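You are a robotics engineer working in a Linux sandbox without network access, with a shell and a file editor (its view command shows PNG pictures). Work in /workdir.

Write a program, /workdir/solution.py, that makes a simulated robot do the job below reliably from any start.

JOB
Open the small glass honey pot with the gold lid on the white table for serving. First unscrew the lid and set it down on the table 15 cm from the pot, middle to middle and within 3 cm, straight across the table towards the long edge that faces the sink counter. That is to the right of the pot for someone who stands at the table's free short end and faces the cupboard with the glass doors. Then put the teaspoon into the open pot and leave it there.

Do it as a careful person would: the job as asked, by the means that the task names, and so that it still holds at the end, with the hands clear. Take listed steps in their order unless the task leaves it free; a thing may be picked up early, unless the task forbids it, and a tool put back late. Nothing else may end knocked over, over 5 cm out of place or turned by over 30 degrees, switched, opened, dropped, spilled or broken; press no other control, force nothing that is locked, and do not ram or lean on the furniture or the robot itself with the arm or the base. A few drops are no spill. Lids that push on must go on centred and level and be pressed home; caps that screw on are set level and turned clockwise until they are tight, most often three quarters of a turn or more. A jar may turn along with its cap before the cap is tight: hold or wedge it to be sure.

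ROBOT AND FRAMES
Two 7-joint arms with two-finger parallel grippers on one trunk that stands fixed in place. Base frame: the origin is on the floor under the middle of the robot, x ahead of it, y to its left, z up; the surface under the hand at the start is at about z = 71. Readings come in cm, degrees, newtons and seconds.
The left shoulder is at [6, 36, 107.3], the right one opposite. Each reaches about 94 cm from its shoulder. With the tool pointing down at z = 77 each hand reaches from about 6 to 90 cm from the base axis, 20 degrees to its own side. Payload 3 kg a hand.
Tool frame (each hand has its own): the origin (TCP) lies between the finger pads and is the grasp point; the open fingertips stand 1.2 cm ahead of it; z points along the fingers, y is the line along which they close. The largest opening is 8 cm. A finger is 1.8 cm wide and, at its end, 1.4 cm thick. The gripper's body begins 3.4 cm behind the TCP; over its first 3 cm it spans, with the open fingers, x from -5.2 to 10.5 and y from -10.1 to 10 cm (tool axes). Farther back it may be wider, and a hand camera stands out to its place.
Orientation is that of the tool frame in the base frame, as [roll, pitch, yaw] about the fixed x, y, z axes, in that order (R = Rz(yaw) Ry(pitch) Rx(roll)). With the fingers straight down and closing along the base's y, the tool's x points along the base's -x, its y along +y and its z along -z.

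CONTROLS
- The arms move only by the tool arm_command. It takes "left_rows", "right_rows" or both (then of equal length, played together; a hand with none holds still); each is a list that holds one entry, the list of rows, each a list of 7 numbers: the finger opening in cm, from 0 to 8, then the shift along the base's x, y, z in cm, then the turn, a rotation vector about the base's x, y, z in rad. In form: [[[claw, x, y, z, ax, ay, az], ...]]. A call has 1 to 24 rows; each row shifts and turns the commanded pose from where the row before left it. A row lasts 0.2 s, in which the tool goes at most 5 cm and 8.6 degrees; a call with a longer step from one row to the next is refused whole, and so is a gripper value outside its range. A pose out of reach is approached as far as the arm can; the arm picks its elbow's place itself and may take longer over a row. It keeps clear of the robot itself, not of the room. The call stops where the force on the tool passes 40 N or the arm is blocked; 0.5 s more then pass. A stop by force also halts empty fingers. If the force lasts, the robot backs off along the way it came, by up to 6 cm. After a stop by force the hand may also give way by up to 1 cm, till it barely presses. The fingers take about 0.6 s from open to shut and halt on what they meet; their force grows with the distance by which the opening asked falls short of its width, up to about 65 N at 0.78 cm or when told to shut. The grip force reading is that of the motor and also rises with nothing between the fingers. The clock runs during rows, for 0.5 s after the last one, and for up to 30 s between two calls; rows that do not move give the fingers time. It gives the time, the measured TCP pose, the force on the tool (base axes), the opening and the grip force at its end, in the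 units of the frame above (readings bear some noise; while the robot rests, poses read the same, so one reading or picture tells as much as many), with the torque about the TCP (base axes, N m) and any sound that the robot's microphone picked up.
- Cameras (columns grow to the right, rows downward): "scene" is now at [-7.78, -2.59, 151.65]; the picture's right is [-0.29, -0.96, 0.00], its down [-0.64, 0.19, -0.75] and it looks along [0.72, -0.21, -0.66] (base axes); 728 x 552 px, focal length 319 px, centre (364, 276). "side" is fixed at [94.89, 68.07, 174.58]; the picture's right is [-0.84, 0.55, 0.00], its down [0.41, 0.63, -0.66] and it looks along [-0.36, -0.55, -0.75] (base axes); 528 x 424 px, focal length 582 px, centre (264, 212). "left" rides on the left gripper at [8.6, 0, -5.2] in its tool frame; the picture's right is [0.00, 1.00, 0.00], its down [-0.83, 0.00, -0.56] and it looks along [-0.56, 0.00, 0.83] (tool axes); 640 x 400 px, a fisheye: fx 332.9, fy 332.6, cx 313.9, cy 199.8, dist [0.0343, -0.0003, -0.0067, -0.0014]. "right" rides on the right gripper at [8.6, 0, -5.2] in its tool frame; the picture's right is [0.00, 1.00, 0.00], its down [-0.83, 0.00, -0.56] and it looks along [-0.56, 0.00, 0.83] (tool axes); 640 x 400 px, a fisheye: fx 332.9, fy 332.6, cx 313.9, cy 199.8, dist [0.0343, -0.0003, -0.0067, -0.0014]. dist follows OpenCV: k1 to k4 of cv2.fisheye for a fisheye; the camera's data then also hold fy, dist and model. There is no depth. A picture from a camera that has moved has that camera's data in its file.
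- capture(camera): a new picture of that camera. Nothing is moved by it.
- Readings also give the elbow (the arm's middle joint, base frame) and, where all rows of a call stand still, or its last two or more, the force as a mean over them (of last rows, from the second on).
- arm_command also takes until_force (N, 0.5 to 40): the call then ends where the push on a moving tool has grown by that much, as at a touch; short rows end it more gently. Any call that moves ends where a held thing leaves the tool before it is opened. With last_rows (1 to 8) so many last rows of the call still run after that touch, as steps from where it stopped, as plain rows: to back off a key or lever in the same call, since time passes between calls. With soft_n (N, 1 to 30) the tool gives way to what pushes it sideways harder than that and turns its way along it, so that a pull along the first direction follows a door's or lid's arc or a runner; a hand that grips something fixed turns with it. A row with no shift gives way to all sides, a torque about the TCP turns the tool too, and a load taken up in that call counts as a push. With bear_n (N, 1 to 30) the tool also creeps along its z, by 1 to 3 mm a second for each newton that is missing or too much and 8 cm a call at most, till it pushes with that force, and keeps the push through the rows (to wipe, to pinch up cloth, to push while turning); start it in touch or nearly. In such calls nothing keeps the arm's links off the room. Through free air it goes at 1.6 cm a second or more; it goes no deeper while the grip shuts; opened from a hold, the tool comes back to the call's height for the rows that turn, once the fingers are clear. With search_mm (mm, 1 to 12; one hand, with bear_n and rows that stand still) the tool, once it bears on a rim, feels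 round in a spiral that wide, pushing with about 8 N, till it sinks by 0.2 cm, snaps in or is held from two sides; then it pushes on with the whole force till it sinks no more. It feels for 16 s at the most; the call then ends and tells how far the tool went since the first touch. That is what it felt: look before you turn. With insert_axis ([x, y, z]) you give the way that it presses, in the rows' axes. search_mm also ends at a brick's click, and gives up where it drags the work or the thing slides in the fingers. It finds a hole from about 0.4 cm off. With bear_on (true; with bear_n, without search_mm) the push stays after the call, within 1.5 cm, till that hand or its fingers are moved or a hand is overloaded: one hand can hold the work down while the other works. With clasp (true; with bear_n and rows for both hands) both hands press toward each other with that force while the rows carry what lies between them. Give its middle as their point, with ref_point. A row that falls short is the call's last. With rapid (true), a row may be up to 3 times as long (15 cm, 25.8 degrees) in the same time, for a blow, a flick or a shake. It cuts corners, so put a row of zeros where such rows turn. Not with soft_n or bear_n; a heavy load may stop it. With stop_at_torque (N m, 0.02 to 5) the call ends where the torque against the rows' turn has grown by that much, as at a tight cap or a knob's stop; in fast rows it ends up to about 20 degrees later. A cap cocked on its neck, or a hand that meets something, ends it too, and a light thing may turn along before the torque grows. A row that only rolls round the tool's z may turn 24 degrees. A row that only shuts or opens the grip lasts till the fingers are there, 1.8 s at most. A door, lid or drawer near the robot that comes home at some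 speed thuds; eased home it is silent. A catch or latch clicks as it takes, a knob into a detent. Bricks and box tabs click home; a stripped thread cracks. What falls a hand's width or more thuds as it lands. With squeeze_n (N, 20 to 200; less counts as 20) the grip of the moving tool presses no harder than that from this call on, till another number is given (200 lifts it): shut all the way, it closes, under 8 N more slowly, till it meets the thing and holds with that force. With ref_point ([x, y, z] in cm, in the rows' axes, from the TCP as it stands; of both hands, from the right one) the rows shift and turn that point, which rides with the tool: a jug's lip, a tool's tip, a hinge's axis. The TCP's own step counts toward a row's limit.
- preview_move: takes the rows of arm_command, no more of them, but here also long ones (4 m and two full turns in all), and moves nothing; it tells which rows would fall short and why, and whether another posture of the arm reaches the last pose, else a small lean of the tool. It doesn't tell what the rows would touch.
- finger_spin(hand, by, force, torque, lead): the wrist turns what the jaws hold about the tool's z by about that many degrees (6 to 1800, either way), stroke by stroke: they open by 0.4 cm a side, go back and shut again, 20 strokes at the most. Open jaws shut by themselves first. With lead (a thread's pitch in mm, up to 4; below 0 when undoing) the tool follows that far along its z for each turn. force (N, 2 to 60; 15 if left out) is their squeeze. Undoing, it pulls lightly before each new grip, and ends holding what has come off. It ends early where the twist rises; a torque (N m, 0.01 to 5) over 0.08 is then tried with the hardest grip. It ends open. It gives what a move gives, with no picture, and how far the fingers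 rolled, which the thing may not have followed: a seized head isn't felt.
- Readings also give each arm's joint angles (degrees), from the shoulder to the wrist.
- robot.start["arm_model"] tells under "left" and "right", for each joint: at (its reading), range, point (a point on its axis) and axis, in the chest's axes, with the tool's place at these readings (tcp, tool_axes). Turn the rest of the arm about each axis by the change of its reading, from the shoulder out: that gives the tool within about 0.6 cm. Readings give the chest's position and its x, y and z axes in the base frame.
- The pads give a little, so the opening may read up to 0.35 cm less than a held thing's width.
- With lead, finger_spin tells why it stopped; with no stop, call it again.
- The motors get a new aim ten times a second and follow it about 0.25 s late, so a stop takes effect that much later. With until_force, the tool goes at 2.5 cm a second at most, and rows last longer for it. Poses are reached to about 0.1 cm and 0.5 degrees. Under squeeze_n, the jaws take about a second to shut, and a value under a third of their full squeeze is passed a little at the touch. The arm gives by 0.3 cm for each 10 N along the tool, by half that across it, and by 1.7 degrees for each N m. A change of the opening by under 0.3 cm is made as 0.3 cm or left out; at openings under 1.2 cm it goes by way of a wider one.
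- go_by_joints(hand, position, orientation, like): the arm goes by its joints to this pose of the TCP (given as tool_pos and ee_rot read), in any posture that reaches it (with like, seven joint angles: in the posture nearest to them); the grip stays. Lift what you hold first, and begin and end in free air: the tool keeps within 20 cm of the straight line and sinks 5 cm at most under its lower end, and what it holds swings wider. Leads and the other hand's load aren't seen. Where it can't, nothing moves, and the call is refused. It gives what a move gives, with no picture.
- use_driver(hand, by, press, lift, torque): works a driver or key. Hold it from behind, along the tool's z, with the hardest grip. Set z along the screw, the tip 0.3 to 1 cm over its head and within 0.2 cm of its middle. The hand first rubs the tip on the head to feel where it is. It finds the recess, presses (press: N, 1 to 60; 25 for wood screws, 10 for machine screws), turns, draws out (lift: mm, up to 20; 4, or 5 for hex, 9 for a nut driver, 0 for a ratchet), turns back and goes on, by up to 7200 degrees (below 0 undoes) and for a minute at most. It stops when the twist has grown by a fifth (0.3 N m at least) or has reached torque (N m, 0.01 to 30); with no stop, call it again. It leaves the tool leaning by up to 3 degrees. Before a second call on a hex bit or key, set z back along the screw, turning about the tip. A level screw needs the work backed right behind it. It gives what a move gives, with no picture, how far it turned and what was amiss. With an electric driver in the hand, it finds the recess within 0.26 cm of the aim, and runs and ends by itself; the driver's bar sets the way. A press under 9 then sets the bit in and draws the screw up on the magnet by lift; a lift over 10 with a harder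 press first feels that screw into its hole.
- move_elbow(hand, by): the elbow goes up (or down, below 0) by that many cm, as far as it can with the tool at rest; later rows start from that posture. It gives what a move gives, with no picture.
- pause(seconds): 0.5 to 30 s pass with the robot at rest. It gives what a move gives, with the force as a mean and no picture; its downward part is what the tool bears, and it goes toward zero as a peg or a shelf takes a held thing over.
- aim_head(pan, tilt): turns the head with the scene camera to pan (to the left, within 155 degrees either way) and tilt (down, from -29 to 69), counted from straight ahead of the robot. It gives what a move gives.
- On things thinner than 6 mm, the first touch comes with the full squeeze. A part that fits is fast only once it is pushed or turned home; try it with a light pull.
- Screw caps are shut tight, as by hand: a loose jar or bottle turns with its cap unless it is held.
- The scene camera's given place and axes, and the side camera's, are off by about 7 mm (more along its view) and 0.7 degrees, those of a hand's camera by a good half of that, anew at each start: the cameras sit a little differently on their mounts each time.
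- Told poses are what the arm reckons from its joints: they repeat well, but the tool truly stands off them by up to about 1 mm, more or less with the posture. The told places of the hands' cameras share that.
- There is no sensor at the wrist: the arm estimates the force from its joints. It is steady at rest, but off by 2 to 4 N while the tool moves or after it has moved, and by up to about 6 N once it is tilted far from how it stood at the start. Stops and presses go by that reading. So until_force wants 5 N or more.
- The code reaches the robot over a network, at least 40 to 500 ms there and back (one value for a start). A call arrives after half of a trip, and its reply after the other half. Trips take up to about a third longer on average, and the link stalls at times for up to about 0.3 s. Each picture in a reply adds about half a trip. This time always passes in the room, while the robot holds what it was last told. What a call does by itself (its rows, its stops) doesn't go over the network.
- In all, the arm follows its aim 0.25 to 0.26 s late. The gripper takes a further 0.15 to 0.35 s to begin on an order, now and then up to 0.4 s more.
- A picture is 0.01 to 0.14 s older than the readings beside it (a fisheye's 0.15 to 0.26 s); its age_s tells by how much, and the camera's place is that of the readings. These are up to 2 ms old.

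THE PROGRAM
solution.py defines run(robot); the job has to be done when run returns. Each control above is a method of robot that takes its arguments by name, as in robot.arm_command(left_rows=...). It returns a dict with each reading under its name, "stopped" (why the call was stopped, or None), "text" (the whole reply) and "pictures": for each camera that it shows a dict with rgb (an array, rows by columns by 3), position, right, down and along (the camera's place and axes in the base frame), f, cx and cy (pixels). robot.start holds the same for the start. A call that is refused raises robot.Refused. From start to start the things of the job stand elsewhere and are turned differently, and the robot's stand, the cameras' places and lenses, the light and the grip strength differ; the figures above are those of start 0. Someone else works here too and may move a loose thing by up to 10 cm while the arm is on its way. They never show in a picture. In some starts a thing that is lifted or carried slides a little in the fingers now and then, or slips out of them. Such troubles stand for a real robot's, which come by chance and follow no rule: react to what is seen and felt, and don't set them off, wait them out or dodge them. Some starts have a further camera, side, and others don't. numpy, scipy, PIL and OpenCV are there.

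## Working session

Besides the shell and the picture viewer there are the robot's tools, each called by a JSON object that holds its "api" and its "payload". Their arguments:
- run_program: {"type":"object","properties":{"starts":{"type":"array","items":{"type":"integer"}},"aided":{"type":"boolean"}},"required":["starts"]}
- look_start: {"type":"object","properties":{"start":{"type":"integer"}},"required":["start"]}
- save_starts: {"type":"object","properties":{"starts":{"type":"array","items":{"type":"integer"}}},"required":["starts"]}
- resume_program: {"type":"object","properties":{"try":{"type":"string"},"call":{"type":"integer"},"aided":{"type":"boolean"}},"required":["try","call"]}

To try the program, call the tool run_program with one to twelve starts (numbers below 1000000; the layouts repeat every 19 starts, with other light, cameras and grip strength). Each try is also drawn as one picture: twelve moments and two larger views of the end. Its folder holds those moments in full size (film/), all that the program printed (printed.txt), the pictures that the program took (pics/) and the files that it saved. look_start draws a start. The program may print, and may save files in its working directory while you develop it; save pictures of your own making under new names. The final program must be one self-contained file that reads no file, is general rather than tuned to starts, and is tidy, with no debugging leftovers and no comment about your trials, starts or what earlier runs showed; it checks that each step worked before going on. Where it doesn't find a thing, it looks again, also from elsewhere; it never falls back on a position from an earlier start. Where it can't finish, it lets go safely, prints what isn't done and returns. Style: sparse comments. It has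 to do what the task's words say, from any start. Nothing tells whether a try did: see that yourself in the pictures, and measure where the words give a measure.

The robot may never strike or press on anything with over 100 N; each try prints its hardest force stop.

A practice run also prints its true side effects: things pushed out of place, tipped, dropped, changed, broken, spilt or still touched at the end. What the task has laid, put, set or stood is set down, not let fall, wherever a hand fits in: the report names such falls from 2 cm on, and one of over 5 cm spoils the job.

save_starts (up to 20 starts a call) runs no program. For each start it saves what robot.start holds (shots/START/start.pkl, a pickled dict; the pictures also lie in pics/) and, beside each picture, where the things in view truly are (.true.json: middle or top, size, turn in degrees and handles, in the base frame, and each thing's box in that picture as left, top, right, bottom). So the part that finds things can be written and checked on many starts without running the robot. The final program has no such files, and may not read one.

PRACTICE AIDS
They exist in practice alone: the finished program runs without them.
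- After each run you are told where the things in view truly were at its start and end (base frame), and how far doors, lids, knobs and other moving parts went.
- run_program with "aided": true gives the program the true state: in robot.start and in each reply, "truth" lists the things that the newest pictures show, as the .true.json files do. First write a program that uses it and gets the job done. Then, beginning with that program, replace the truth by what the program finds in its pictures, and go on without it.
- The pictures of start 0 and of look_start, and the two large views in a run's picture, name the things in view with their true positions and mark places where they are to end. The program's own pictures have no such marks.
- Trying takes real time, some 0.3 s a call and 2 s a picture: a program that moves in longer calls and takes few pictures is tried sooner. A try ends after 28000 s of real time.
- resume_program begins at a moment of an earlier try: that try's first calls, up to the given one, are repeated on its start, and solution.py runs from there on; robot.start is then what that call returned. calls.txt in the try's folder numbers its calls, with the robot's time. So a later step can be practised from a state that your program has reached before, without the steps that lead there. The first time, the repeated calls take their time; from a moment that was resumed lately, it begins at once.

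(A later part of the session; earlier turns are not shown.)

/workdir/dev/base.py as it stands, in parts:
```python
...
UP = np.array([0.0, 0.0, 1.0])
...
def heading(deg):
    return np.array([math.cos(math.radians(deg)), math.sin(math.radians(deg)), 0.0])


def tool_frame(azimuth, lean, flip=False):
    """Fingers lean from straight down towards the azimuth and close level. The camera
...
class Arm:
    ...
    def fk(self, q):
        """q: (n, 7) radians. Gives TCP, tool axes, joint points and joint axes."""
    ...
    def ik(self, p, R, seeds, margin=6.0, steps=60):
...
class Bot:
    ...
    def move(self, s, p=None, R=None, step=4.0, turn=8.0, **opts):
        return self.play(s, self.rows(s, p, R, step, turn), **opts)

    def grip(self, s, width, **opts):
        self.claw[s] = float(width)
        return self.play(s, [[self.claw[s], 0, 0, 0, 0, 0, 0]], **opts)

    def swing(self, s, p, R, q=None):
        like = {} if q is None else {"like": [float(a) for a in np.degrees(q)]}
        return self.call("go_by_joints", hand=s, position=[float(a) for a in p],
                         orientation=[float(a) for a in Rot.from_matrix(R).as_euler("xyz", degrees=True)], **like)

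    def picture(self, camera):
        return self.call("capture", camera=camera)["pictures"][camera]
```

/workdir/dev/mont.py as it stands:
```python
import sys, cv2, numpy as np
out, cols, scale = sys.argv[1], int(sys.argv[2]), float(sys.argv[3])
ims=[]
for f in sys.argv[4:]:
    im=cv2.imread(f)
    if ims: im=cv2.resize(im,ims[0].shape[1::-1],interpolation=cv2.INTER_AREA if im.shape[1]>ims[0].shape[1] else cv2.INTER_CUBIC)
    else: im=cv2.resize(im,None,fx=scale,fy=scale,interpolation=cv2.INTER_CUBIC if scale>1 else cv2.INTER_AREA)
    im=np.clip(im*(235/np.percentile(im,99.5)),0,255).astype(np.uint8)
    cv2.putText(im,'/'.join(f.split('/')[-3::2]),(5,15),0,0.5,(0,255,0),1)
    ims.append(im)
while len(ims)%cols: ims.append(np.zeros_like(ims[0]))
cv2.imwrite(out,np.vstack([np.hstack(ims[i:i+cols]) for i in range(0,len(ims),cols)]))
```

View /workdir/view/m.png

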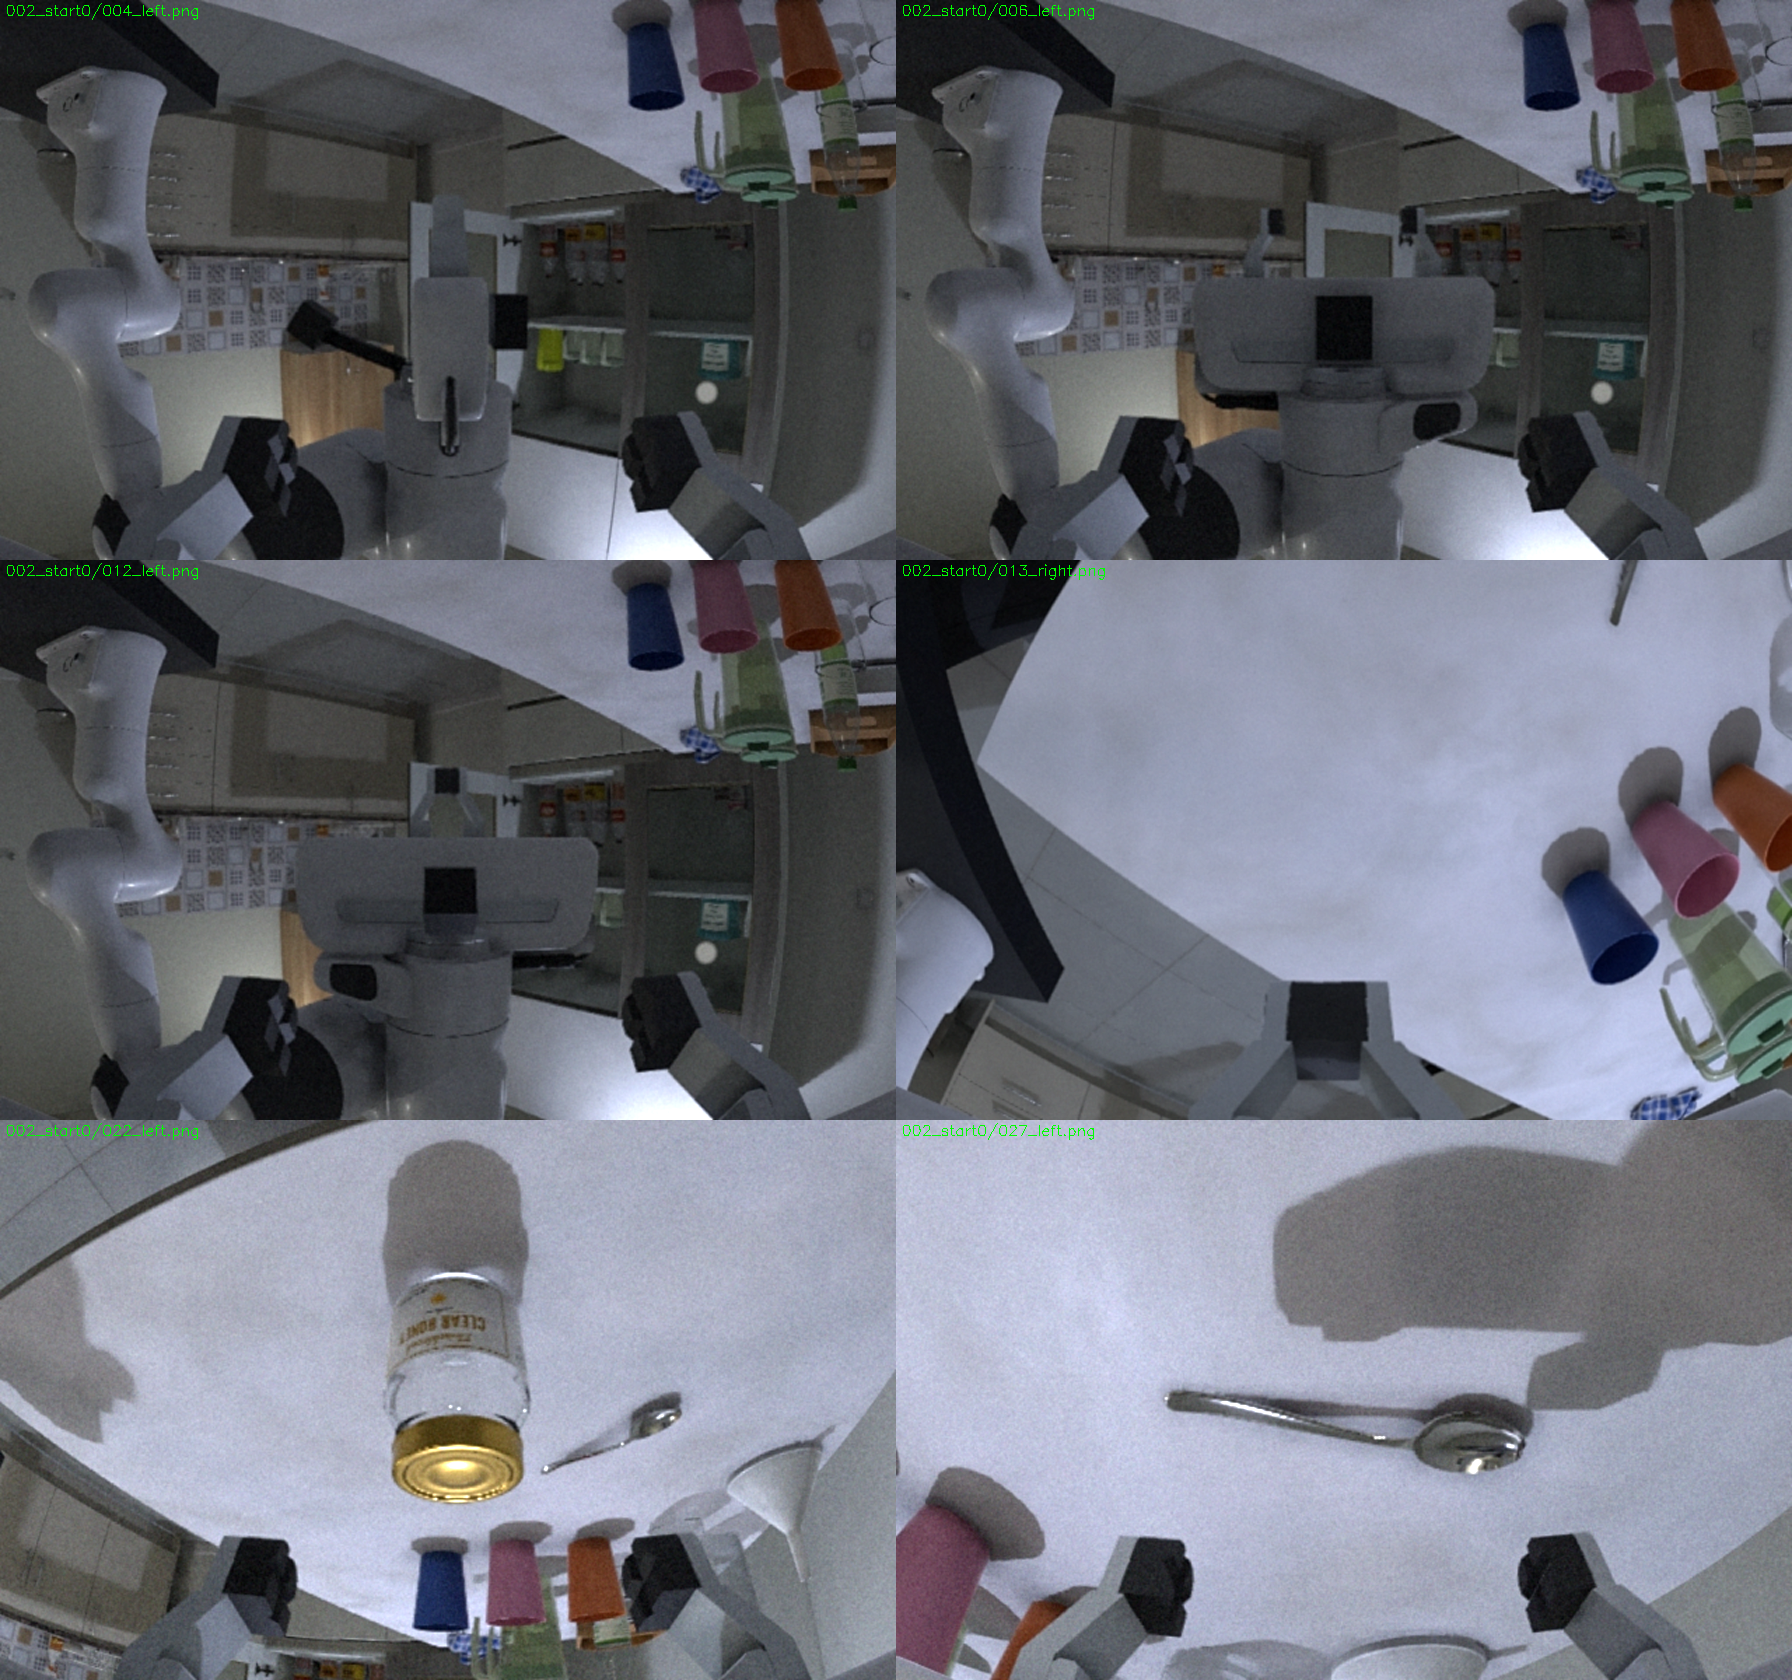

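```bash
cd /workdir/dev && cat > ik_test2.py <<'E'
exec(open('base.py').read())
import pickle
np.set_printoptions(precision=1,suppress=True,linewidth=200)
st=pickle.load(open('../shots/0/start.pkl','rb'))
A={s:Arm(st,s) for s in ('left','right')}
rng=np.random.default_rng(0)
a=A['right']
for lean in (88,80):
 for d in (84,86,87,88,89,90):
  out=[]
  for az in (-30,-20,-10,0,10,20,30,40):
    p=np.array([6,-36,76.3])+heading(20)*d
    seeds=rng.uniform(a.lim[:,0],a.lim[:,1],(150,7))
    q,ok=a.ik(np.array(p),tool_frame(20+az,lean,True),seeds,margin=3)
    P,Q,pts,axs=a.fk(q)
    marg=np.degrees(np.minimum(q-a.lim[:,0],a.lim[:,1]-q).min(1))
    good=ok&(pts[:,4,2]>78)&(pts[:,3,2]>90)&(q[:,1]>0)
    if not good.any(): out.append('   -   '); continue
    i=np.argmax(np.where(good,marg,-1))
    out.append('%2d/%3d '%(marg[i],np.degrees(q[i,3])))
  print(lean,d,*out)
E
python3 ik_test2.py
cat > cam.py <<'E'


def project(pic, pts):
    d = np.asarray(pts, float) - pic["position"]
    x, y, z = d @ pic["right"], d @ pic["down"], d @ pic["along"]
    if pic.get("model") == "fisheye":
        r = np.maximum(np.hypot(x, y), 1e-9)
        t = np.minimum(np.arctan2(r, z), 1.45)
        k = pic["dist"]
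        s = t * (1 + k[0] * t ** 2 + k[1] * t ** 4 + k[2] * t ** 6 + k[3] * t ** 8) / r
    else:
        s = 1 / np.maximum(z, 1e-3)
    return np.stack([pic["cx"] + pic["f"] * x * s, pic["cy"] + pic.get("fy", pic["f"]) * y * s], -1)


def rays(pic, px):
    px = np.asarray(px, float)
    x, y = (px[..., 0] - pic["cx"]) / pic["f"], (px[..., 1] - pic["cy"]) / pic.get("fy", pic["f"])
    z = np.ones_like(x)
    if pic.get("model") == "fisheye":
        r = np.maximum(np.hypot(x, y), 1e-9)
        t, k = r.copy(), pic["dist"]
        for _ in range(8):
            t = r / (1 + k[0] * t ** 2 + k[1] * t ** 4 + k[2] * t ** 6 + k[3] * t ** 8)
        x, y, z = x * np.sin(t) / r, y * np.sin(t) / r, np.cos(t)
    d = x[..., None] * pic["right"] + y[..., None] * pic["down"] + z[..., None] * pic["along"]
    return d / np.linalg.norm(d, axis=-1, keepdims=True)


def on_level(pic, px, z):
    d = rays(pic, px)
    return pic["position"] + d * ((z - pic["position"][2]) / np.minimum(d[..., 2], -1e-3))[..., None]


def sample(pic, pts, image=None):
    """The picture's values at a grid of points in space, and where they are in view."""
    image = pic["rgb"] if image is None else image
    px = project(pic, pts).astype(np.float32)
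    h, w = image.shape[:2]
    seen = (px[..., 0] > 1) & (px[..., 0] < w - 2) & (px[..., 1] > 1) & (px[..., 1] < h - 2)
    px = np.clip(px, -5, 5000)
    return cv2.remap(image.astype(np.float32), px[..., 0], px[..., 1], cv2.INTER_LINEAR, borderMode=cv2.BORDER_REPLICATE), seen
E
cat > fing_test.py <<'E'
exec(open('base.py').read()); exec(open('cam.py').read())
import pickle
np.set_printoptions(precision=2,suppress=True,linewidth=200)
ims=[]
for s in range(12):
    st=pickle.load(open(f'../shots/{s}/start.pkl','rb'))
    for h in ('right',):
        pic=st['pictures'][h]; p=np.array(st[h+'_tool_pos']); R=Rot.from_euler('xyz',st[h+'_ee_rot'],degrees=True).as_matrix()
        print(s,h,R.T@(pic['position']-p),R.T@pic['along'],R.T@pic['right'],pic['f'],pic['cx'],pic['cy'],pic['dist'])
        yy,zz=np.meshgrid(np.arange(-8,8,0.025),np.arange(2.5,-3.5,-0.025))
        pts=p+np.stack([0*yy+0.9,yy,zz],-1)@R.T
        im,_=sample(pic,pts)
        im=np.clip(im*2,0,255).astype(np.uint8)[...,::-1].copy()
        for y in(-4,4): cv2.drawMarker(im,(int((y+8)/.025),int((2.5-1.2)/.025)),(0,255,0),0,12)
        ims.append(im)
cv2.imwrite('../view/m.png',np.vstack([np.hstack(ims[i:i+3]) for i in range(0,len(ims),3)]))
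E
python3 fing_test.py
```

```text
88 84 24/ 63  24/ 64  15/ 65  11/ 65  18/ 65  24/ 64  23/ 62  20/ 56 
88 86 18/ 53  21/ 56  17/ 56  10/ 56  14/ 55  21/ 56  18/ 54  13/ 43 
88 87 15/ 46  16/ 49  13/ 49   9/ 50  14/ 49  18/ 51  15/ 46   7/ 34 
88 88  9/ 36  14/ 44  13/ 43   8/ 43  13/ 43  14/ 43   9/ 37     -   
88 89    -     7/ 34   2/ 34     -     2/ 34   7/ 34     -       -   
88 90    -       -       -       -       -       -       -       -   
80 84 26/ 63  25/ 63  14/ 62   5/ 62  18/ 61  26/ 63  26/ 63  22/ 57 
80 86 21/ 53  22/ 55  17/ 52   4/ 52  18/ 52  21/ 54  21/ 53  16/ 47 
80 87 17/ 47  19/ 50  16/ 45   6/ 44  16/ 45  19/ 50  17/ 46  12/ 38 
80 88 12/ 39  15/ 43  14/ 38   2/ 34  13/ 37  15/ 41  12/ 39     -   
80 89    -     7/ 34     -       -       -     7/ 34     -       -   
80 90    -       -       -       -       -       -       -       -   
0 right [ 8.6   0.08 -5.04] [-0.56 -0.    0.83] [0. 1. 0.] 332.9 313.9 199.8 [ 0.03 -0.   -0.01 -0.  ]
1 right [ 8.69 -0.08 -5.06] [-0.56  0.    0.83] [0. 1. 0.] 332.9 313.9 199.8 [ 0.03 -0.   -0.01 -0.  ]
2 right [ 8.55 -0.04 -5.04] [-0.56  0.    0.83] [0. 1. 0.] 332.9 313.9 199.8 [ 0.03 -0.   -0.01 -0.  ]
3 right [ 8.6   0.08 -5.07] [-0.56  0.    0.83] [ 0.  1. -0.] 332.9 313.9 199.8 [ 0.03 -0.   -0.01 -0.  ]
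4 right [ 8.71 -0.04 -5.02] [-0.56 -0.    0.83] [-0.  1. -0.] 332.9 313.9 199.8 [ 0.03 -0.   -0.01 -0.  ]
5 right [ 8.68  0.08 -5.03] [-0.56  0.    0.83] [ 0.  1. -0.] 332.9 313.9 199.8 [ 0.03 -0.   -0.01 -0.  ]
6 right [ 8.74 -0.07 -5.03] [-0.56 -0.    0.83] [0. 1. 0.] 332.9 313.9 199.8 [ 0.03 -0.   -0.01 -0.  ]
7 right [ 8.73 -0.03 -5.03] [-0.56  0.    0.83] [ 0.  1. -0.] 332.9 313.9 199.8 [ 0.03 -0.   -0.01 -0.  ]
8 right [ 8.62 -0.05 -5.  ] [-0.56 -0.    0.83] [-0.  1.  0.] 332.9 313.9 199.8 [ 0.03 -0.   -0.01 -0.  ]
9 right [ 8.73 -0.01 -5.09] [-0.56 -0.    0.83] [-0.  1. -0.] 332.9 313.9 199.8 [ 0.03 -0.   -0.01 -0.  ]
10 right [ 8.58 -0.09 -5.04] [-0.56 -0.    0.83] [-0.  1. -0.] 332.9 313.9 199.8 [ 0.03 -0.   -0.01 -0.  ]
11 right [ 8.56  0.02 -5.09] [-0.56  0.    0.83] [ 0.  1. -0.] 332.9 313.9 199.8 [ 0.03 -0.   -0.01 -0.  ]
```

View /workdir/view/m.png

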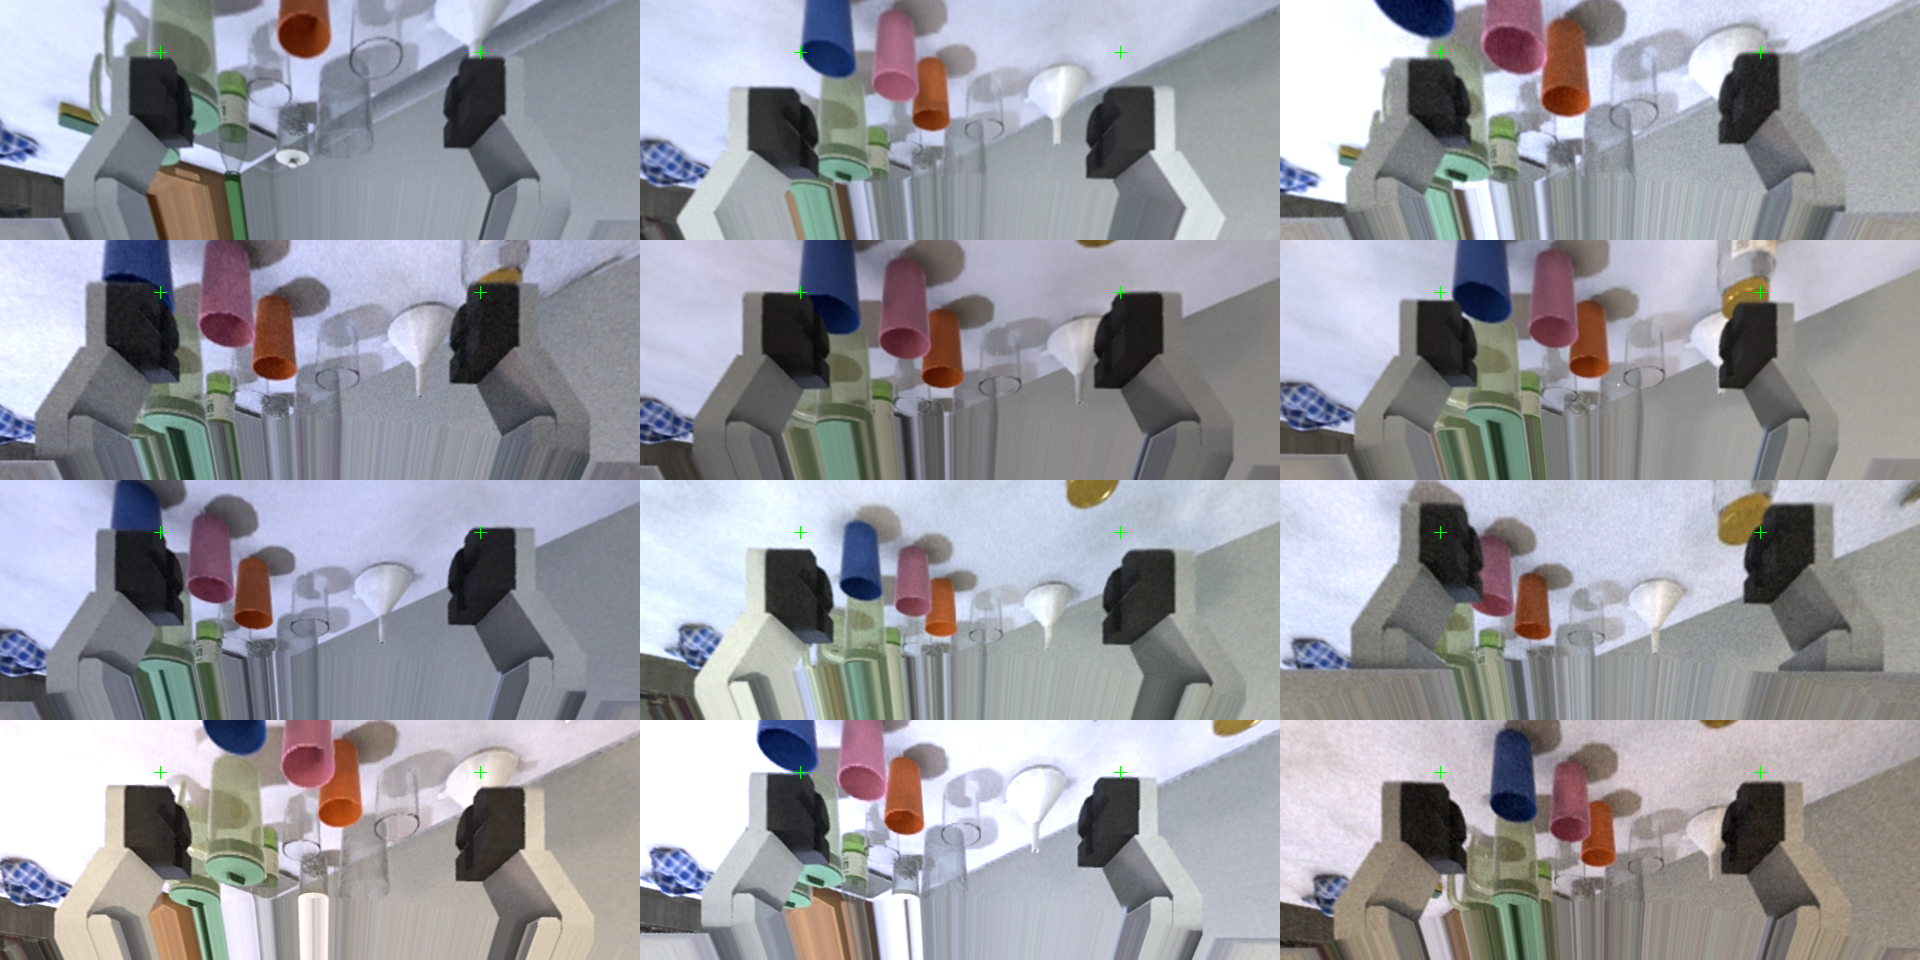

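```bash
cd /workdir/dev && cat > exp2.py <<'E'

def thing(b, name):
    for t in b.now.get("truth", []):
        if t["name"] == name and "centre" in t:
            return t

def show(b, tag, r=None):
    n = b.now
    print(tag, r and r["stopped"], *[f"\n    {s} {n[s+'_tool_pos']} F {n[s+'_contact_force']} T {n[s+'_wrist_torque']} w {n[s+'_gripper_width']} g {n[s+'_gripper_force']} q {n[s+'_joint angles']}" for s in ("left", "right")])
    print("   ", [(k, t["centre"], t["yaw"], t["tilt"]) for k in ("honey jar", "lid", "teaspoon") for t in [thing(b, k)] if t], [(k, v) for k, v in (r or {}).items() if "sound" in k or "hear" in k])

def posture(b, s, p, R):
    a = b.arm[s]
    q, ok = a.ik(np.array(p), R, np.random.default_rng(0).uniform(a.lim[:, 0], a.lim[:, 1], (200, 7)))
    P, Q, pts, axs = a.fk(q)
    marg = np.degrees(np.minimum(q - a.lim[:, 0], a.lim[:, 1] - q).min(1))
    good = ok & (pts[:, 4, 2] > p[2] + 4) & (pts[:, 3, 2] > 100) & (q[:, 1] > 0)
    return q[np.argmax(np.where(good, marg - 0.2 * np.degrees(np.abs(q[:, 2])), -99))]

def run(robot):
    np.set_printoptions(precision=2, suppress=True)
    b = Bot(robot)
    c = np.array(thing(b, "lid")["centre"]); c[2] = 0
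    az = 75
    Rh = tool_frame(az, 86, True)
    ph = c + UP * 76.4 - heading(az) * 0.3
    pre = ph - heading(az) * 10
    q = posture(b, "right", pre + UP * 18, Rh)
    print(np.degrees(q))
    show(b, "swing", b.swing("right", pre + UP * 18, Rh, q))
    show(b, "down", b.move("right", pre + UP * 3, Rh))
    b.picture("right")
    show(b, "down", b.move("right", pre, Rh, step=1.5))
    show(b, "in", b.move("right", ph - heading(az) * 4.5, Rh, step=1.5))
    b.picture("right")
    show(b, "in", b.move("right", ph, Rh, until_force=8, step=1))
    show(b, "grip", b.grip("right", 0))
    pl = c + UP * 80.9
    a0 = az - 180 - 20
    show(b, "above", b.move("left", pl + UP * 14, tool_frame(a0, 30)))
    b.picture("left")
    show(b, "above", b.move("left", pl + UP * 4, tool_frame(a0, 30)))
    b.picture("left")
    for da in (-60, -40, -20, 20, 40, 60, 80):
        b2 = robot.preview_move(left_rows=[[[8, 0, 0, -4, 0, 0, 0], [8, 0, 0, 0, 0, 0, math.radians(da)]]])
        print(da, b2["text"])
    show(b, "at", b.move("left", pl, tool_frame(a0, 30), until_force=8, step=1))
    for k in range(12):
        show(b, "grip", b.grip("left", 0))
        if k == 0:
            for j in (1, 2, 3):
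                show(b, "turn", b.move("left", None, tool_frame(a0 + 2 * j, 30), turn=1))
        r = b.move("left", pl + UP * 0.04, tool_frame(a0 + 60, 30), turn=5)
        show(b, "turn", r)
        if k == 0:
            print(r["text"])
        r = b.move("left", pl + UP * 1.5, tool_frame(a0 + 60, 30), step=0.25, until_force=8)
        show(b, "pull", r)
        if not r["stopped"]:
            break
        b.move("left", pl + UP * 0.04, tool_frame(a0 + 60, 30))
        b.grip("left", 7.6)
        pl = pl + UP * 0.04
        b.move("left", pl, tool_frame(a0, 30))
    b.picture("left"); b.picture("right")
    b.move("left", pl + UP * 12, tool_frame(a0 + 60, 30))
    b.picture("left"); b.picture("right"); b.picture("scene")
    show(b, "end")
E
cat base.py cam.py exp2.py > ../solution.py
```

```text
(no output)
```

{"api": "run_program", "payload": {"starts": [0], "aided": true}}

```text
start 0: the program ran to its end; ended at 93 s after 56 calls; force stops 0; side effects: honey jar is still touched; honey jar/cap is still touched; picture: runs/003_start0/film.png
truly, at the start (base frame, cm): honey jar middle [60.2, 8.1, 75.8], turned -135.0 degrees; lid middle [60.2, 8.1, 80.2], turned -135.0 degrees; work table top [119.2, -39.2, 71.0], turned -135.0 degrees; teaspoon middle [77.6, 2.8, 71.7], turned 83.0 degrees; honey jar top [60.2, 8.1, 71.4], turned -135.0 degrees; plastic cup middle [82.0, -31.0, 76.0], turned -135.0 degrees; plastic cup middle [87.6, -22.5, 76.0], turned -95.0 degrees
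truly, at the end (base frame, cm): honey jar middle [60.3, 8.2, 76.7], turned -135.0 degrees; lid middle [60.2, 8.1, 93.3], turned 165.0 degrees; teaspoon middle [77.6, 2.8, 71.7], turned 83.0 degrees; plastic cup middle [87.6, -22.5, 76.0], turned -95.0 degrees; funnel middle [101.8, 7.2, 77.2], turned -45.0 degrees; tumbler middle [101.8, -7.0, 75.6], turned -135.0 degrees; plastic cup middle [96.8, -17.6, 76.0], turned -55.0 degrees; plastic cup middle [82.0, -31.0, 76.0], turned -135.0 degrees
, 16.8, 120.3, 67.4, 10.1, -104.0] 
    right [60.2, 7.87, 76.94] F [1.9, -3.5, -2.5] T [-0.01, -0.11, 0.61] w 6.9 g 63.9 q [23.1, 54.9, 5.5, 102.4, 126.7, 68.9, 15.1]
    [('honey jar', [60.3, 8.2, 76.4], -135.0, 1), ('lid', [60.3, 8.1, 81.1], 105.0, 1), ('teaspoon', [77.6, 2.8, 71.7], 83.0, 0)] []
pull stopped in row 4 (left hand): the force on the tool changed by as much as was asked; the commanded pose now lies on the row's line, as far along as the tool got 
    left [60.31, 8.12, 81.38] F [0.4, -2.1, -1.5] T [0.39, 0.04, 0.15] w 5.83 g 64.5 q [13.9, 32.2, 16.3, 120.6, 66.3, 10.4, -102.9] 
    right [60.2, 7.9, 77.24] F [0.6, -2.7, -2.1] T [0.05, -0.1, 0.38] w 6.9 g 63.9 q [23.0, 54.7, 5.7, 102.6, 126.9, 69.0, 15.1]
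    [('honey jar', [60.3, 8.2, 76.7], -135.0, 1), ('lid', [60.3, 8.1, 81.4], 105.0, 1), ('teaspoon', [77.6, 2.8, 71.7], 83.0, 0)] []
grip None 
    left [60.26, 8.13, 81.12] F [1.3, -0.5, -0.7] T [-0.05, 0.07, 0.05] w 5.78 g 65.7 q [10.1, 37.8, 11.9, 106.0, 29.0, 49.1, -126.6] 
    right [60.21, 7.93, 77.17] F [1.4, -0.1, -1.8] T [-0.08, -0.2, 0.49] w 6.9 g 64.1 q [23.0, 54.7, 5.7, 102.5, 126.9, 68.9, 15.0]
    [('honey jar', [60.3, 8.2, 76.6], -135.0, 1), ('lid', [60.3, 8.2, 81.4], 104.0, 1), ('teaspoon', [77.6, 2.8, 71.7], 83.0, 0)] []
turn None 
    left [60.27, 8.12, 81.12] F [2.7, -2.4, 0.9] T [0.08, 0.05, -0.11] w 5.78 g 64.8 q [12.4, 32.7, 17.6, 120.5, 65.0, 10.4, -102.2] 
    right [60.2, 7.92, 77.11] F [0.6, 0.0, -4.8] T [-0.03, -0.04, 0.48] w 6.9 g 63.8 q [23.0, 54.8, 5.7, 102.5, 126.9, 68.9, 15.1]
    [('honey jar', [60.3, 8.2, 76.6], -135.0, 1), ('lid', [60.2, 8.2, 81.4], 164.0, 1), ('teaspoon', [77.6, 2.8, 71.7], 83.0, 0)] []
pull None 
    left [60.18, 8.15, 82.52] F [1.5, -2.7, -1.1] T [0.32, 0.09, -0.02] w 5.78 g 65.2 q [13.2, 30.5, 16.9, 121.7, 63.7, 10.7, -100.4] 
    right [60.21, 7.94, 77.17] F [0.3, -0.1, -3.2] T [0.03, -0.06, 0.38] w 6.9 g 63.7 q [23.0, 54.7, 5.7, 102.5, 126.9, 68.9, 15.1]
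    [('honey jar', [60.3, 8.2, 76.6], -135.0, 1), ('lid', [60.1, 8.2, 82.8], 164.0, 1), ('teaspoon', [77.6, 2.8, 71.7], 83.0, 0)] []
end None 
    left [60.18, 8.08, 93.09] F [0.1, -2.3, 0.2] T [0.26, 0.16, 0.05] w 5.78 g 64.6 q [18.2, 15.7, 9.5, 126.4, 48.6, 20.6, -81.6] 
    right [60.23, 7.93, 77.16] F [1.3, 0.2, -3.7] T [0.12, -0.12, 0.45] w 6.9 g 63.7 q [23.0, 54.7, 5.7, 102.6, 126.9, 68.9, 15.1]
    [('honey jar', [60.3, 8.2, 76.6], -135.0, 1), ('lid', [60.2, 8.1, 93.3], 165.0, 1), ('teaspoon', [77.6, 2.8, 71.7], 83.0, 0)] []
```

```bash
cd /workdir/runs/003_start0; cut -c1-190 printed.txt | sed "s/, ('teaspoon.*//" | head -120; ls pics/*png; cd ../../dev; python3 mont.py ../view/m.png 3 1 $(ls ../runs/003_start0/pics/*png | grep -v /000_)
```

```text
[ 17.1   22.52   3.18 128.36 119.33  69.2   24.53]
swing None 
    left [48.11, 31.39, 102.0] F [0.5, 0.0, -0.6] T [-0.05, 0.12, 0.05] w 8.0 g 0.1 q [2.9, -17.7, 3.2, 145.8, 1.3, 51.9, 5.3] 
    right [57.54, -1.86, 94.39] F [1.9, -0.3, -0.6] T [-0.17, 0.1, 0.69] w 8.0 g 0.1 q [17.4, 22.5, 2.9, 128.4, 119.5, 69.4, 24.6]
    [('honey jar', [60.2, 8.1, 75.8], -135.0, 0), ('lid', [60.2, 8.1, 80.2], -135.0, 0)
down None 
    left [48.1, 31.38, 102.01] F [0.6, -0.7, -0.5] T [0.14, 0.13, 0.05] w 8.0 g 0.0 q [2.9, -17.7, 3.2, 145.8, 1.2, 51.9, 5.3] 
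    right [57.54, -1.84, 79.36] F [1.6, -1.1, -1.1] T [-0.1, 0.0, 0.68] w 8.0 g 0.1 q [17.3, 45.1, 1.8, 118.5, 121.3, 76.4, 13.3]
    [('honey jar', [60.2, 8.1, 75.8], -135.0, 0), ('lid', [60.2, 8.1, 80.2], -135.0, 0)
down None 
    left [48.09, 31.4, 102.0] F [0.4, -1.0, -0.2] T [0.19, 0.06, 0.11] w 8.0 g 0.1 q [2.9, -17.7, 3.2, 145.8, 1.3, 51.9, 5.3] 
    right [57.54, -1.86, 76.48] F [1.0, -1.5, -0.3] T [-0.16, 0.03, 0.48] w 8.0 g 0.0 q [17.2, 49.4, 1.8, 115.8, 121.3, 76.6, 11.9]
    [('honey jar', [60.2, 8.1, 75.8], -135.0, 0), ('lid', [60.2, 8.1, 80.2], -135.0, 0)
in None 
    left [48.1, 31.41, 102.0] F [0.2, -1.0, -0.2] T [0.16, 0.06, 0.14] w 8.0 g 0.0 q [2.9, -17.7, 3.2, 145.8, 1.3, 51.9, 5.3] 
    right [58.87, 3.49, 76.41] F [-0.1, -0.8, -1.8] T [-0.03, -0.23, 0.3] w 8.0 g 0.0 q [19.9, 52.4, 4.6, 109.0, 124.5, 72.0, 13.2]
    [('honey jar', [60.2, 8.1, 75.8], -135.0, 0), ('lid', [60.2, 8.1, 80.2], -135.0, 0)
in None 
    left [48.1, 31.4, 102.0] F [0.2, -0.9, -0.3] T [0.18, 0.05, 0.15] w 8.0 g 0.0 q [2.9, -17.7, 3.2, 145.8, 1.3, 51.9, 5.3] 
    right [60.15, 7.81, 76.31] F [2.1, -0.9, -0.2] T [-0.15, -0.2, 0.56] w 8.0 g 0.0 q [22.3, 55.6, 6.5, 102.1, 126.5, 67.8, 14.7]
    [('honey jar', [60.2, 8.1, 75.8], -135.0, 0), ('lid', [60.2, 8.1, 80.2], -135.0, 0)
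grip None 
    left [48.1, 31.4, 102.0] F [0.3, -0.9, -0.2] T [0.14, 0.05, 0.14] w 8.0 g 0.1 q [2.9, -17.7, 3.2, 145.8, 1.3, 51.9, 5.3] 
    right [60.16, 7.79, 76.33] F [2.4, -0.9, -0.5] T [-0.11, -0.18, 0.58] w 6.91 g 64.8 q [22.3, 55.5, 6.5, 102.1, 126.5, 67.8, 14.6]
    [('honey jar', [60.2, 8.1, 75.8], -135.0, 0), ('lid', [60.2, 8.1, 80.2], -135.0, 0)
above None 
    left [60.23, 8.07, 94.91] F [1.1, 1.0, 0.7] T [-0.05, 0.3, 0.13] w 8.0 g 0.0 q [14.3, 23.3, 6.2, 106.2, 30.1, 62.6, -121.9] 
    right [60.15, 7.79, 76.33] F [2.1, 0.1, 0.4] T [-0.18, -0.05, 0.52] w 6.91 g 64.5 q [22.3, 55.6, 6.5, 102.1, 126.5, 67.8, 14.6]
    [('honey jar', [60.2, 8.1, 75.8], -135.0, 0), ('lid', [60.2, 8.1, 80.3], -135.0, 0)
above None 
    left [60.3, 8.04, 85.02] F [1.0, -0.2, -0.3] T [-0.31, 0.15, 0.03] w 8.0 g 0.0 q [13.8, 33.0, 7.6, 106.8, 31.8, 53.0, -126.8] 
    right [60.15, 7.79, 76.33] F [0.9, -0.1, 1.0] T [-0.17, -0.08, 0.52] w 6.91 g 64.9 q [22.2, 55.6, 6.5, 102.1, 126.5, 67.8, 14.6]
    [('honey jar', [60.2, 8.1, 75.8], -135.0, 0), ('lid', [60.2, 8.1, 80.2], -135.0, 0)
-60 every row is in reach
-40 every row is in reach
-20 every row is in reach
20 every row is in reach
40 every row is in reach
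60 every row is in reach
80 every row is in reach
at None 
    left [60.16, 8.08, 80.79] F [0.4, 0.4, 1.1] T [0.01, 0.01, 0.22] w 8.0 g 0.1 q [15.0, 37.8, 6.5, 105.6, 33.3, 50.4, -129.0] 
    right [60.15, 7.79, 76.32] F [1.9, 0.0, 0.1] T [-0.16, -0.08, 0.55] w 6.91 g 64.5 q [22.2, 55.6, 6.5, 102.1, 126.5, 67.8, 14.6]
    [('honey jar', [60.2, 8.1, 75.8], -135.0, 0), ('lid', [60.2, 8.1, 80.2], -135.0, 0)
grip None 
    left [60.18, 8.07, 80.82] F [1.3, -0.1, 1.2] T [-0.01, 0.15, 0.2] w 5.83 g 65.0 q [15.0, 37.7, 6.5, 105.6, 33.3, 50.3, -128.9] 
    right [60.12, 7.81, 76.32] F [-0.1, 0.6, -0.7] T [-0.11, -0.1, 0.55] w 6.91 g 64.3 q [22.3, 55.5, 6.5, 102.1, 126.4, 67.8, 14.6]
    [('honey jar', [60.2, 8.1, 75.8], -135.0, 0), ('lid', [60.2, 8.1, 80.3], -135.0, 0)
turn None 
    left [60.17, 8.07, 80.83] F [1.3, -0.3, 0.9] T [-0.02, 0.23, -0.26] w 5.83 g 64.9 q [15.0, 37.5, 6.6, 106.2, 33.8, 49.6, -128.7] 
    right [60.12, 7.81, 76.33] F [-0.2, 0.3, -1.2] T [-0.01, -0.15, 0.91] w 6.91 g 64.7 q [22.3, 55.7, 6.3, 101.8, 125.5, 68.1, 14.9]
    [('honey jar', [60.2, 8.1, 75.8], -134.0, 0), ('lid', [60.2, 8.1, 80.3], -134.0, 0)
turn None 
    left [60.12, 8.09, 80.83] F [2.6, -0.9, 0.5] T [0.04, 0.18, -1.23] w 5.83 g 65.3 q [14.9, 37.1, 6.8, 107.1, 34.8, 48.3, -127.9] 
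    right [60.06, 7.81, 76.34] F [0.7, 1.1, -0.5] T [0.04, -0.24, 1.63] w 6.9 g 64.4 q [22.4, 55.9, 6.0, 101.4, 124.1, 68.5, 15.5]
    [('honey jar', [60.2, 8.1, 75.8], -133.0, 0), ('lid', [60.1, 8.1, 80.3], -132.0, 0)
turn None 
    left [60.12, 8.08, 80.84] F [2.5, -0.5, 0.9] T [0.14, 0.4, -1.12] w 5.83 g 64.8 q [14.8, 36.5, 7.0, 108.4, 36.7, 46.2, -126.4] 
    right [60.07, 7.8, 76.34] F [-1.0, 0.2, -0.2] T [0.11, -0.22, 1.52] w 6.9 g 64.1 q [22.4, 55.8, 6.0, 101.4, 124.2, 68.4, 15.4]
    [('honey jar', [60.2, 8.1, 75.8], -133.0, 0), ('lid', [60.1, 8.1, 80.3], -129.0, 0)
turn None 
    left [60.26, 8.09, 80.92] F [0.5, -4.6, -1.5] T [0.12, 0.06, 0.1] w 5.83 g 64.8 q [18.6, 32.5, 11.7, 119.7, 71.2, 11.7, -104.3] 
    right [60.14, 7.84, 76.36] F [0.0, 1.7, -1.1] T [-0.03, -0.05, 0.36] w 6.9 g 64.0 q [23.4, 55.5, 5.3, 102.1, 127.1, 68.5, 14.9]
    [('honey jar', [60.2, 8.1, 75.8], -135.0, 0), ('lid', [60.2, 8.1, 80.3], -73.0, 0)
clock: 36.5
left_tool_pos: [60.26, 8.09, 80.92]
left_ee_rot: [-179.7, 30.0, 117.0]
left_contact_force: [0.5, -4.6, -1.5]
left_wrist_torque: [0.12, 0.06, 0.1]
left_gripper_width: 5.83
left_gripper_force: 64.8
left_joint angles: [18.6, 32.5, 11.7, 119.7, 71.2, 11.7, -104.3]
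left_elbow: [28.0, 26.79, 129.59]
right_tool_pos: [60.14, 7.84, 76.36]
right_ee_rot: [179.0, -86.2, 76.1]
right_contact_force: [0.0, 1.7, -1.1]
right_wrist_torque: [-0.03, -0.05, 0.36]
right_gripper_width: 6.9
right_gripper_force: 64.0
right_joint angles: [23.4, 55.5, 5.3, 102.1, 127.1, 68.5, 14.9]
right_elbow: [33.92, -23.11, 118.41]
left joints allow a turn about the tool's z of: [210.0, -220.0]
chest position: [-0.03, -0.01, 107.3]
chest axes: [[1.0, 0.0, 0.0], [0.0, 1.0, 0.0], [0.0, 0.0, 1.0]]
head pan, tilt: [-16.7, 41.6]
pull stopped in row 3 (left hand): the force on the tool changed by as much as was asked; the commanded pose now lies on the row's line, as far along as the tool got 
    left [60.27, 8.11, 81.02] F [-0.9, -3.8, -1.6] T [0.28, 0.07, 0.05] w 5.83 g 65.0 q [18.6, 32.3, 11.7, 119.8, 70.8, 11.5, -104.2] 
    right [60.19, 7.87, 76.46] F [2.7, 0.5, -0.6] T [-0.2, -0.08, 0.63] w 6.9 g 65.0 q [23.3, 55.4, 5.4, 102.1, 127.2, 68.7, 14.8]
    [('honey jar', [60.3, 8.2, 75.9], -135.0, 0), ('lid', [60.2, 8.1, 80.4], -73.0, 0)
grip None 
    left [60.24, 8.19, 80.95] F [1.3, 1.1, 0.7] T [-0.22, 0.21, 0.01] w 5.77 g 64.9 q [13.9, 37.5, 7.7, 105.9, 32.2, 49.7, -128.7] 
    right [60.17, 7.88, 76.47] F [1.3, -0.3, -3.5] T [-0.13, 0.01, 0.49] w 6.9 g 63.8 q [23.3, 55.4, 5.4, 102.2, 127.1, 68.6, 14.9]
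    [('honey jar', [60.2, 8.2, 75.9], -135.0, 0), ('lid', [60.2, 8.1, 80.5], -75.0, 0)
turn None 
    left [60.22, 8.09, 81.0] F [0.0, -0.4, 1.1] T [0.37, 0.21, 0.1] w 5.77 g 64.6 q [16.8, 32.4, 13.4, 120.0, 69.2, 11.6, -105.0] 
    right [60.14, 7.81, 76.44] F [2.1, -3.7, -4.8] T [0.08, 0.01, 0.39] w 6.9 g 63.8 q [23.3, 55.4, 5.3, 102.2, 127.0, 68.7, 15.0]
    [('honey jar', [60.2, 8.1, 75.9], -135.0, 0), ('lid', [60.2, 8.1, 80.5], -15.0, 0)
pull stopped in row 4 (left hand): the force on the tool changed by as much as was asked; the commanded pose now lies on the row's line, as far along as the tool got 
    left [60.25, 8.11, 81.31] F [0.8, 0.0, -0.2] T [0.45, 0.05, -0.03] w 5.77 g 64.6 q [17.0, 31.9, 13.1, 120.2, 68.6, 11.6, -104.1] 
    right [60.19, 7.82, 76.77] F [0.8, -2.2, -3.9] T [0.02, -0.08, 0.33] w 6.9 g 63.8 q [23.2, 55.0, 5.4, 102.4, 127.0, 68.7, 15.0]
    [('honey jar', [60.3, 8.1, 76.2], -135.0, 1), ('lid', [60.3, 8.1, 80.8], -15.0, 1)
grip None 
    left [60.24, 8.14, 81.0] F [1.3, -0.7, -0.5] T [0.02, 0.05, 0.11] w 5.82 g 65.1 q [12.6, 37.6, 9.1, 106.0, 30.9, 49.5, -127.8] 
    right [60.17, 7.89, 76.73] F [0.4, -0.2, -2.9] T [-0.07, -0.04, 0.46] w 6.9 g 64.1 q [23.3, 55.1, 5.4, 102.4, 127.1, 68.5, 14.9]
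    [('honey jar', [60.3, 8.2, 76.2], -135.0, 0), ('lid', [60.2, 8.2, 80.8], -15.0, 0)
turn None 
    left [60.22, 8.15, 81.0] F [2.4, -2.1, 2.5] T [0.15, 0.08, 0.21] w 5.82 g 65.4 q [14.9, 32.6, 15.3, 120.2, 68.5, 10.8, -104.9] 
    right [60.12, 7.89, 76.66] F [1.0, -0.4, -4.5] T [-0.04, -0.04, 0.74] w 6.9 g 63.8 q [23.3, 55.1, 5.4, 102.3, 127.0, 68.5, 14.8]
    [('honey jar', [60.2, 8.2, 76.1], -135.0, 1), ('lid', [60.2, 8.2, 80.8], 45.0, 1)
pull stopped in row 4 (left hand): the force on the tool changed by as much as was asked; the commanded pose now lies on the row's line, as far along as the tool got 
    left [60.28, 8.18, 81.29] F [2.2, -1.2, -0.3] T [0.11, 0.12, 0.0] w 5.82 g 65.1 q [15.1, 32.2, 15.0, 120.4, 67.9, 10.9, -104.2] 
    right [60.21, 7.92, 76.96] F [0.1, -1.2, -3.4] T [-0.01, -0.21, 0.51] w 6.9 g 63.3 q [23.2, 54.8, 5.5, 102.5, 126.9, 68.5, 14.9]
    [('honey jar', [60.3, 8.2, 76.4], -135.0, 1), ('lid', [60.3, 8.2, 81.1], 45.0, 1)
grip None 
    left [60.26, 8.2, 81.02] F [0.6, 0.1, -0.9] T [0.02, 0.31, 0.19] w 5.83 g 64.8 q [11.1, 37.9, 10.6, 105.8, 30.0, 49.7, -127.4] 
    right [60.21, 7.9, 76.95] F [1.1, -0.7, -3.4] T [-0.01, -0.17, 0.52] w 6.9 g 64.0 q [23.2, 54.9, 5.5, 102.4, 126.9, 68.6, 14.9]
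    [('honey jar', [60.3, 8.2, 76.4], -135.0, 1), ('lid', [60.3, 8.2, 81.1], 45.0, 1)
turn None 
    left [60.26, 8.11, 81.09] F [-0.4, 0.4, -0.1] T [0.16, 0.04, 0.03] w 5.83 g 64.6 q [13.5, 32.7, 16.8, 120.3, 67.4, 10.1, -104.0] 
    right [60.2, 7.87, 76.94] F [1.9, -3.5, -2.5] T [-0.01, -0.11, 0.61] w 6.9 g 63.9 q [23.1, 54.9, 5.5, 102.4, 126.7, 68.9, 15.1]
pics/000_left.png
pics/000_right.png
pics/000_scene.png
pics/000_side.png
pics/004_right.png
pics/007_right.png
pics/013_left.png
pics/015_left.png
pics/065_left.png
pics/066_right.png
pics/068_left.png
pics/070_right.png
pics/071_scene.png
```

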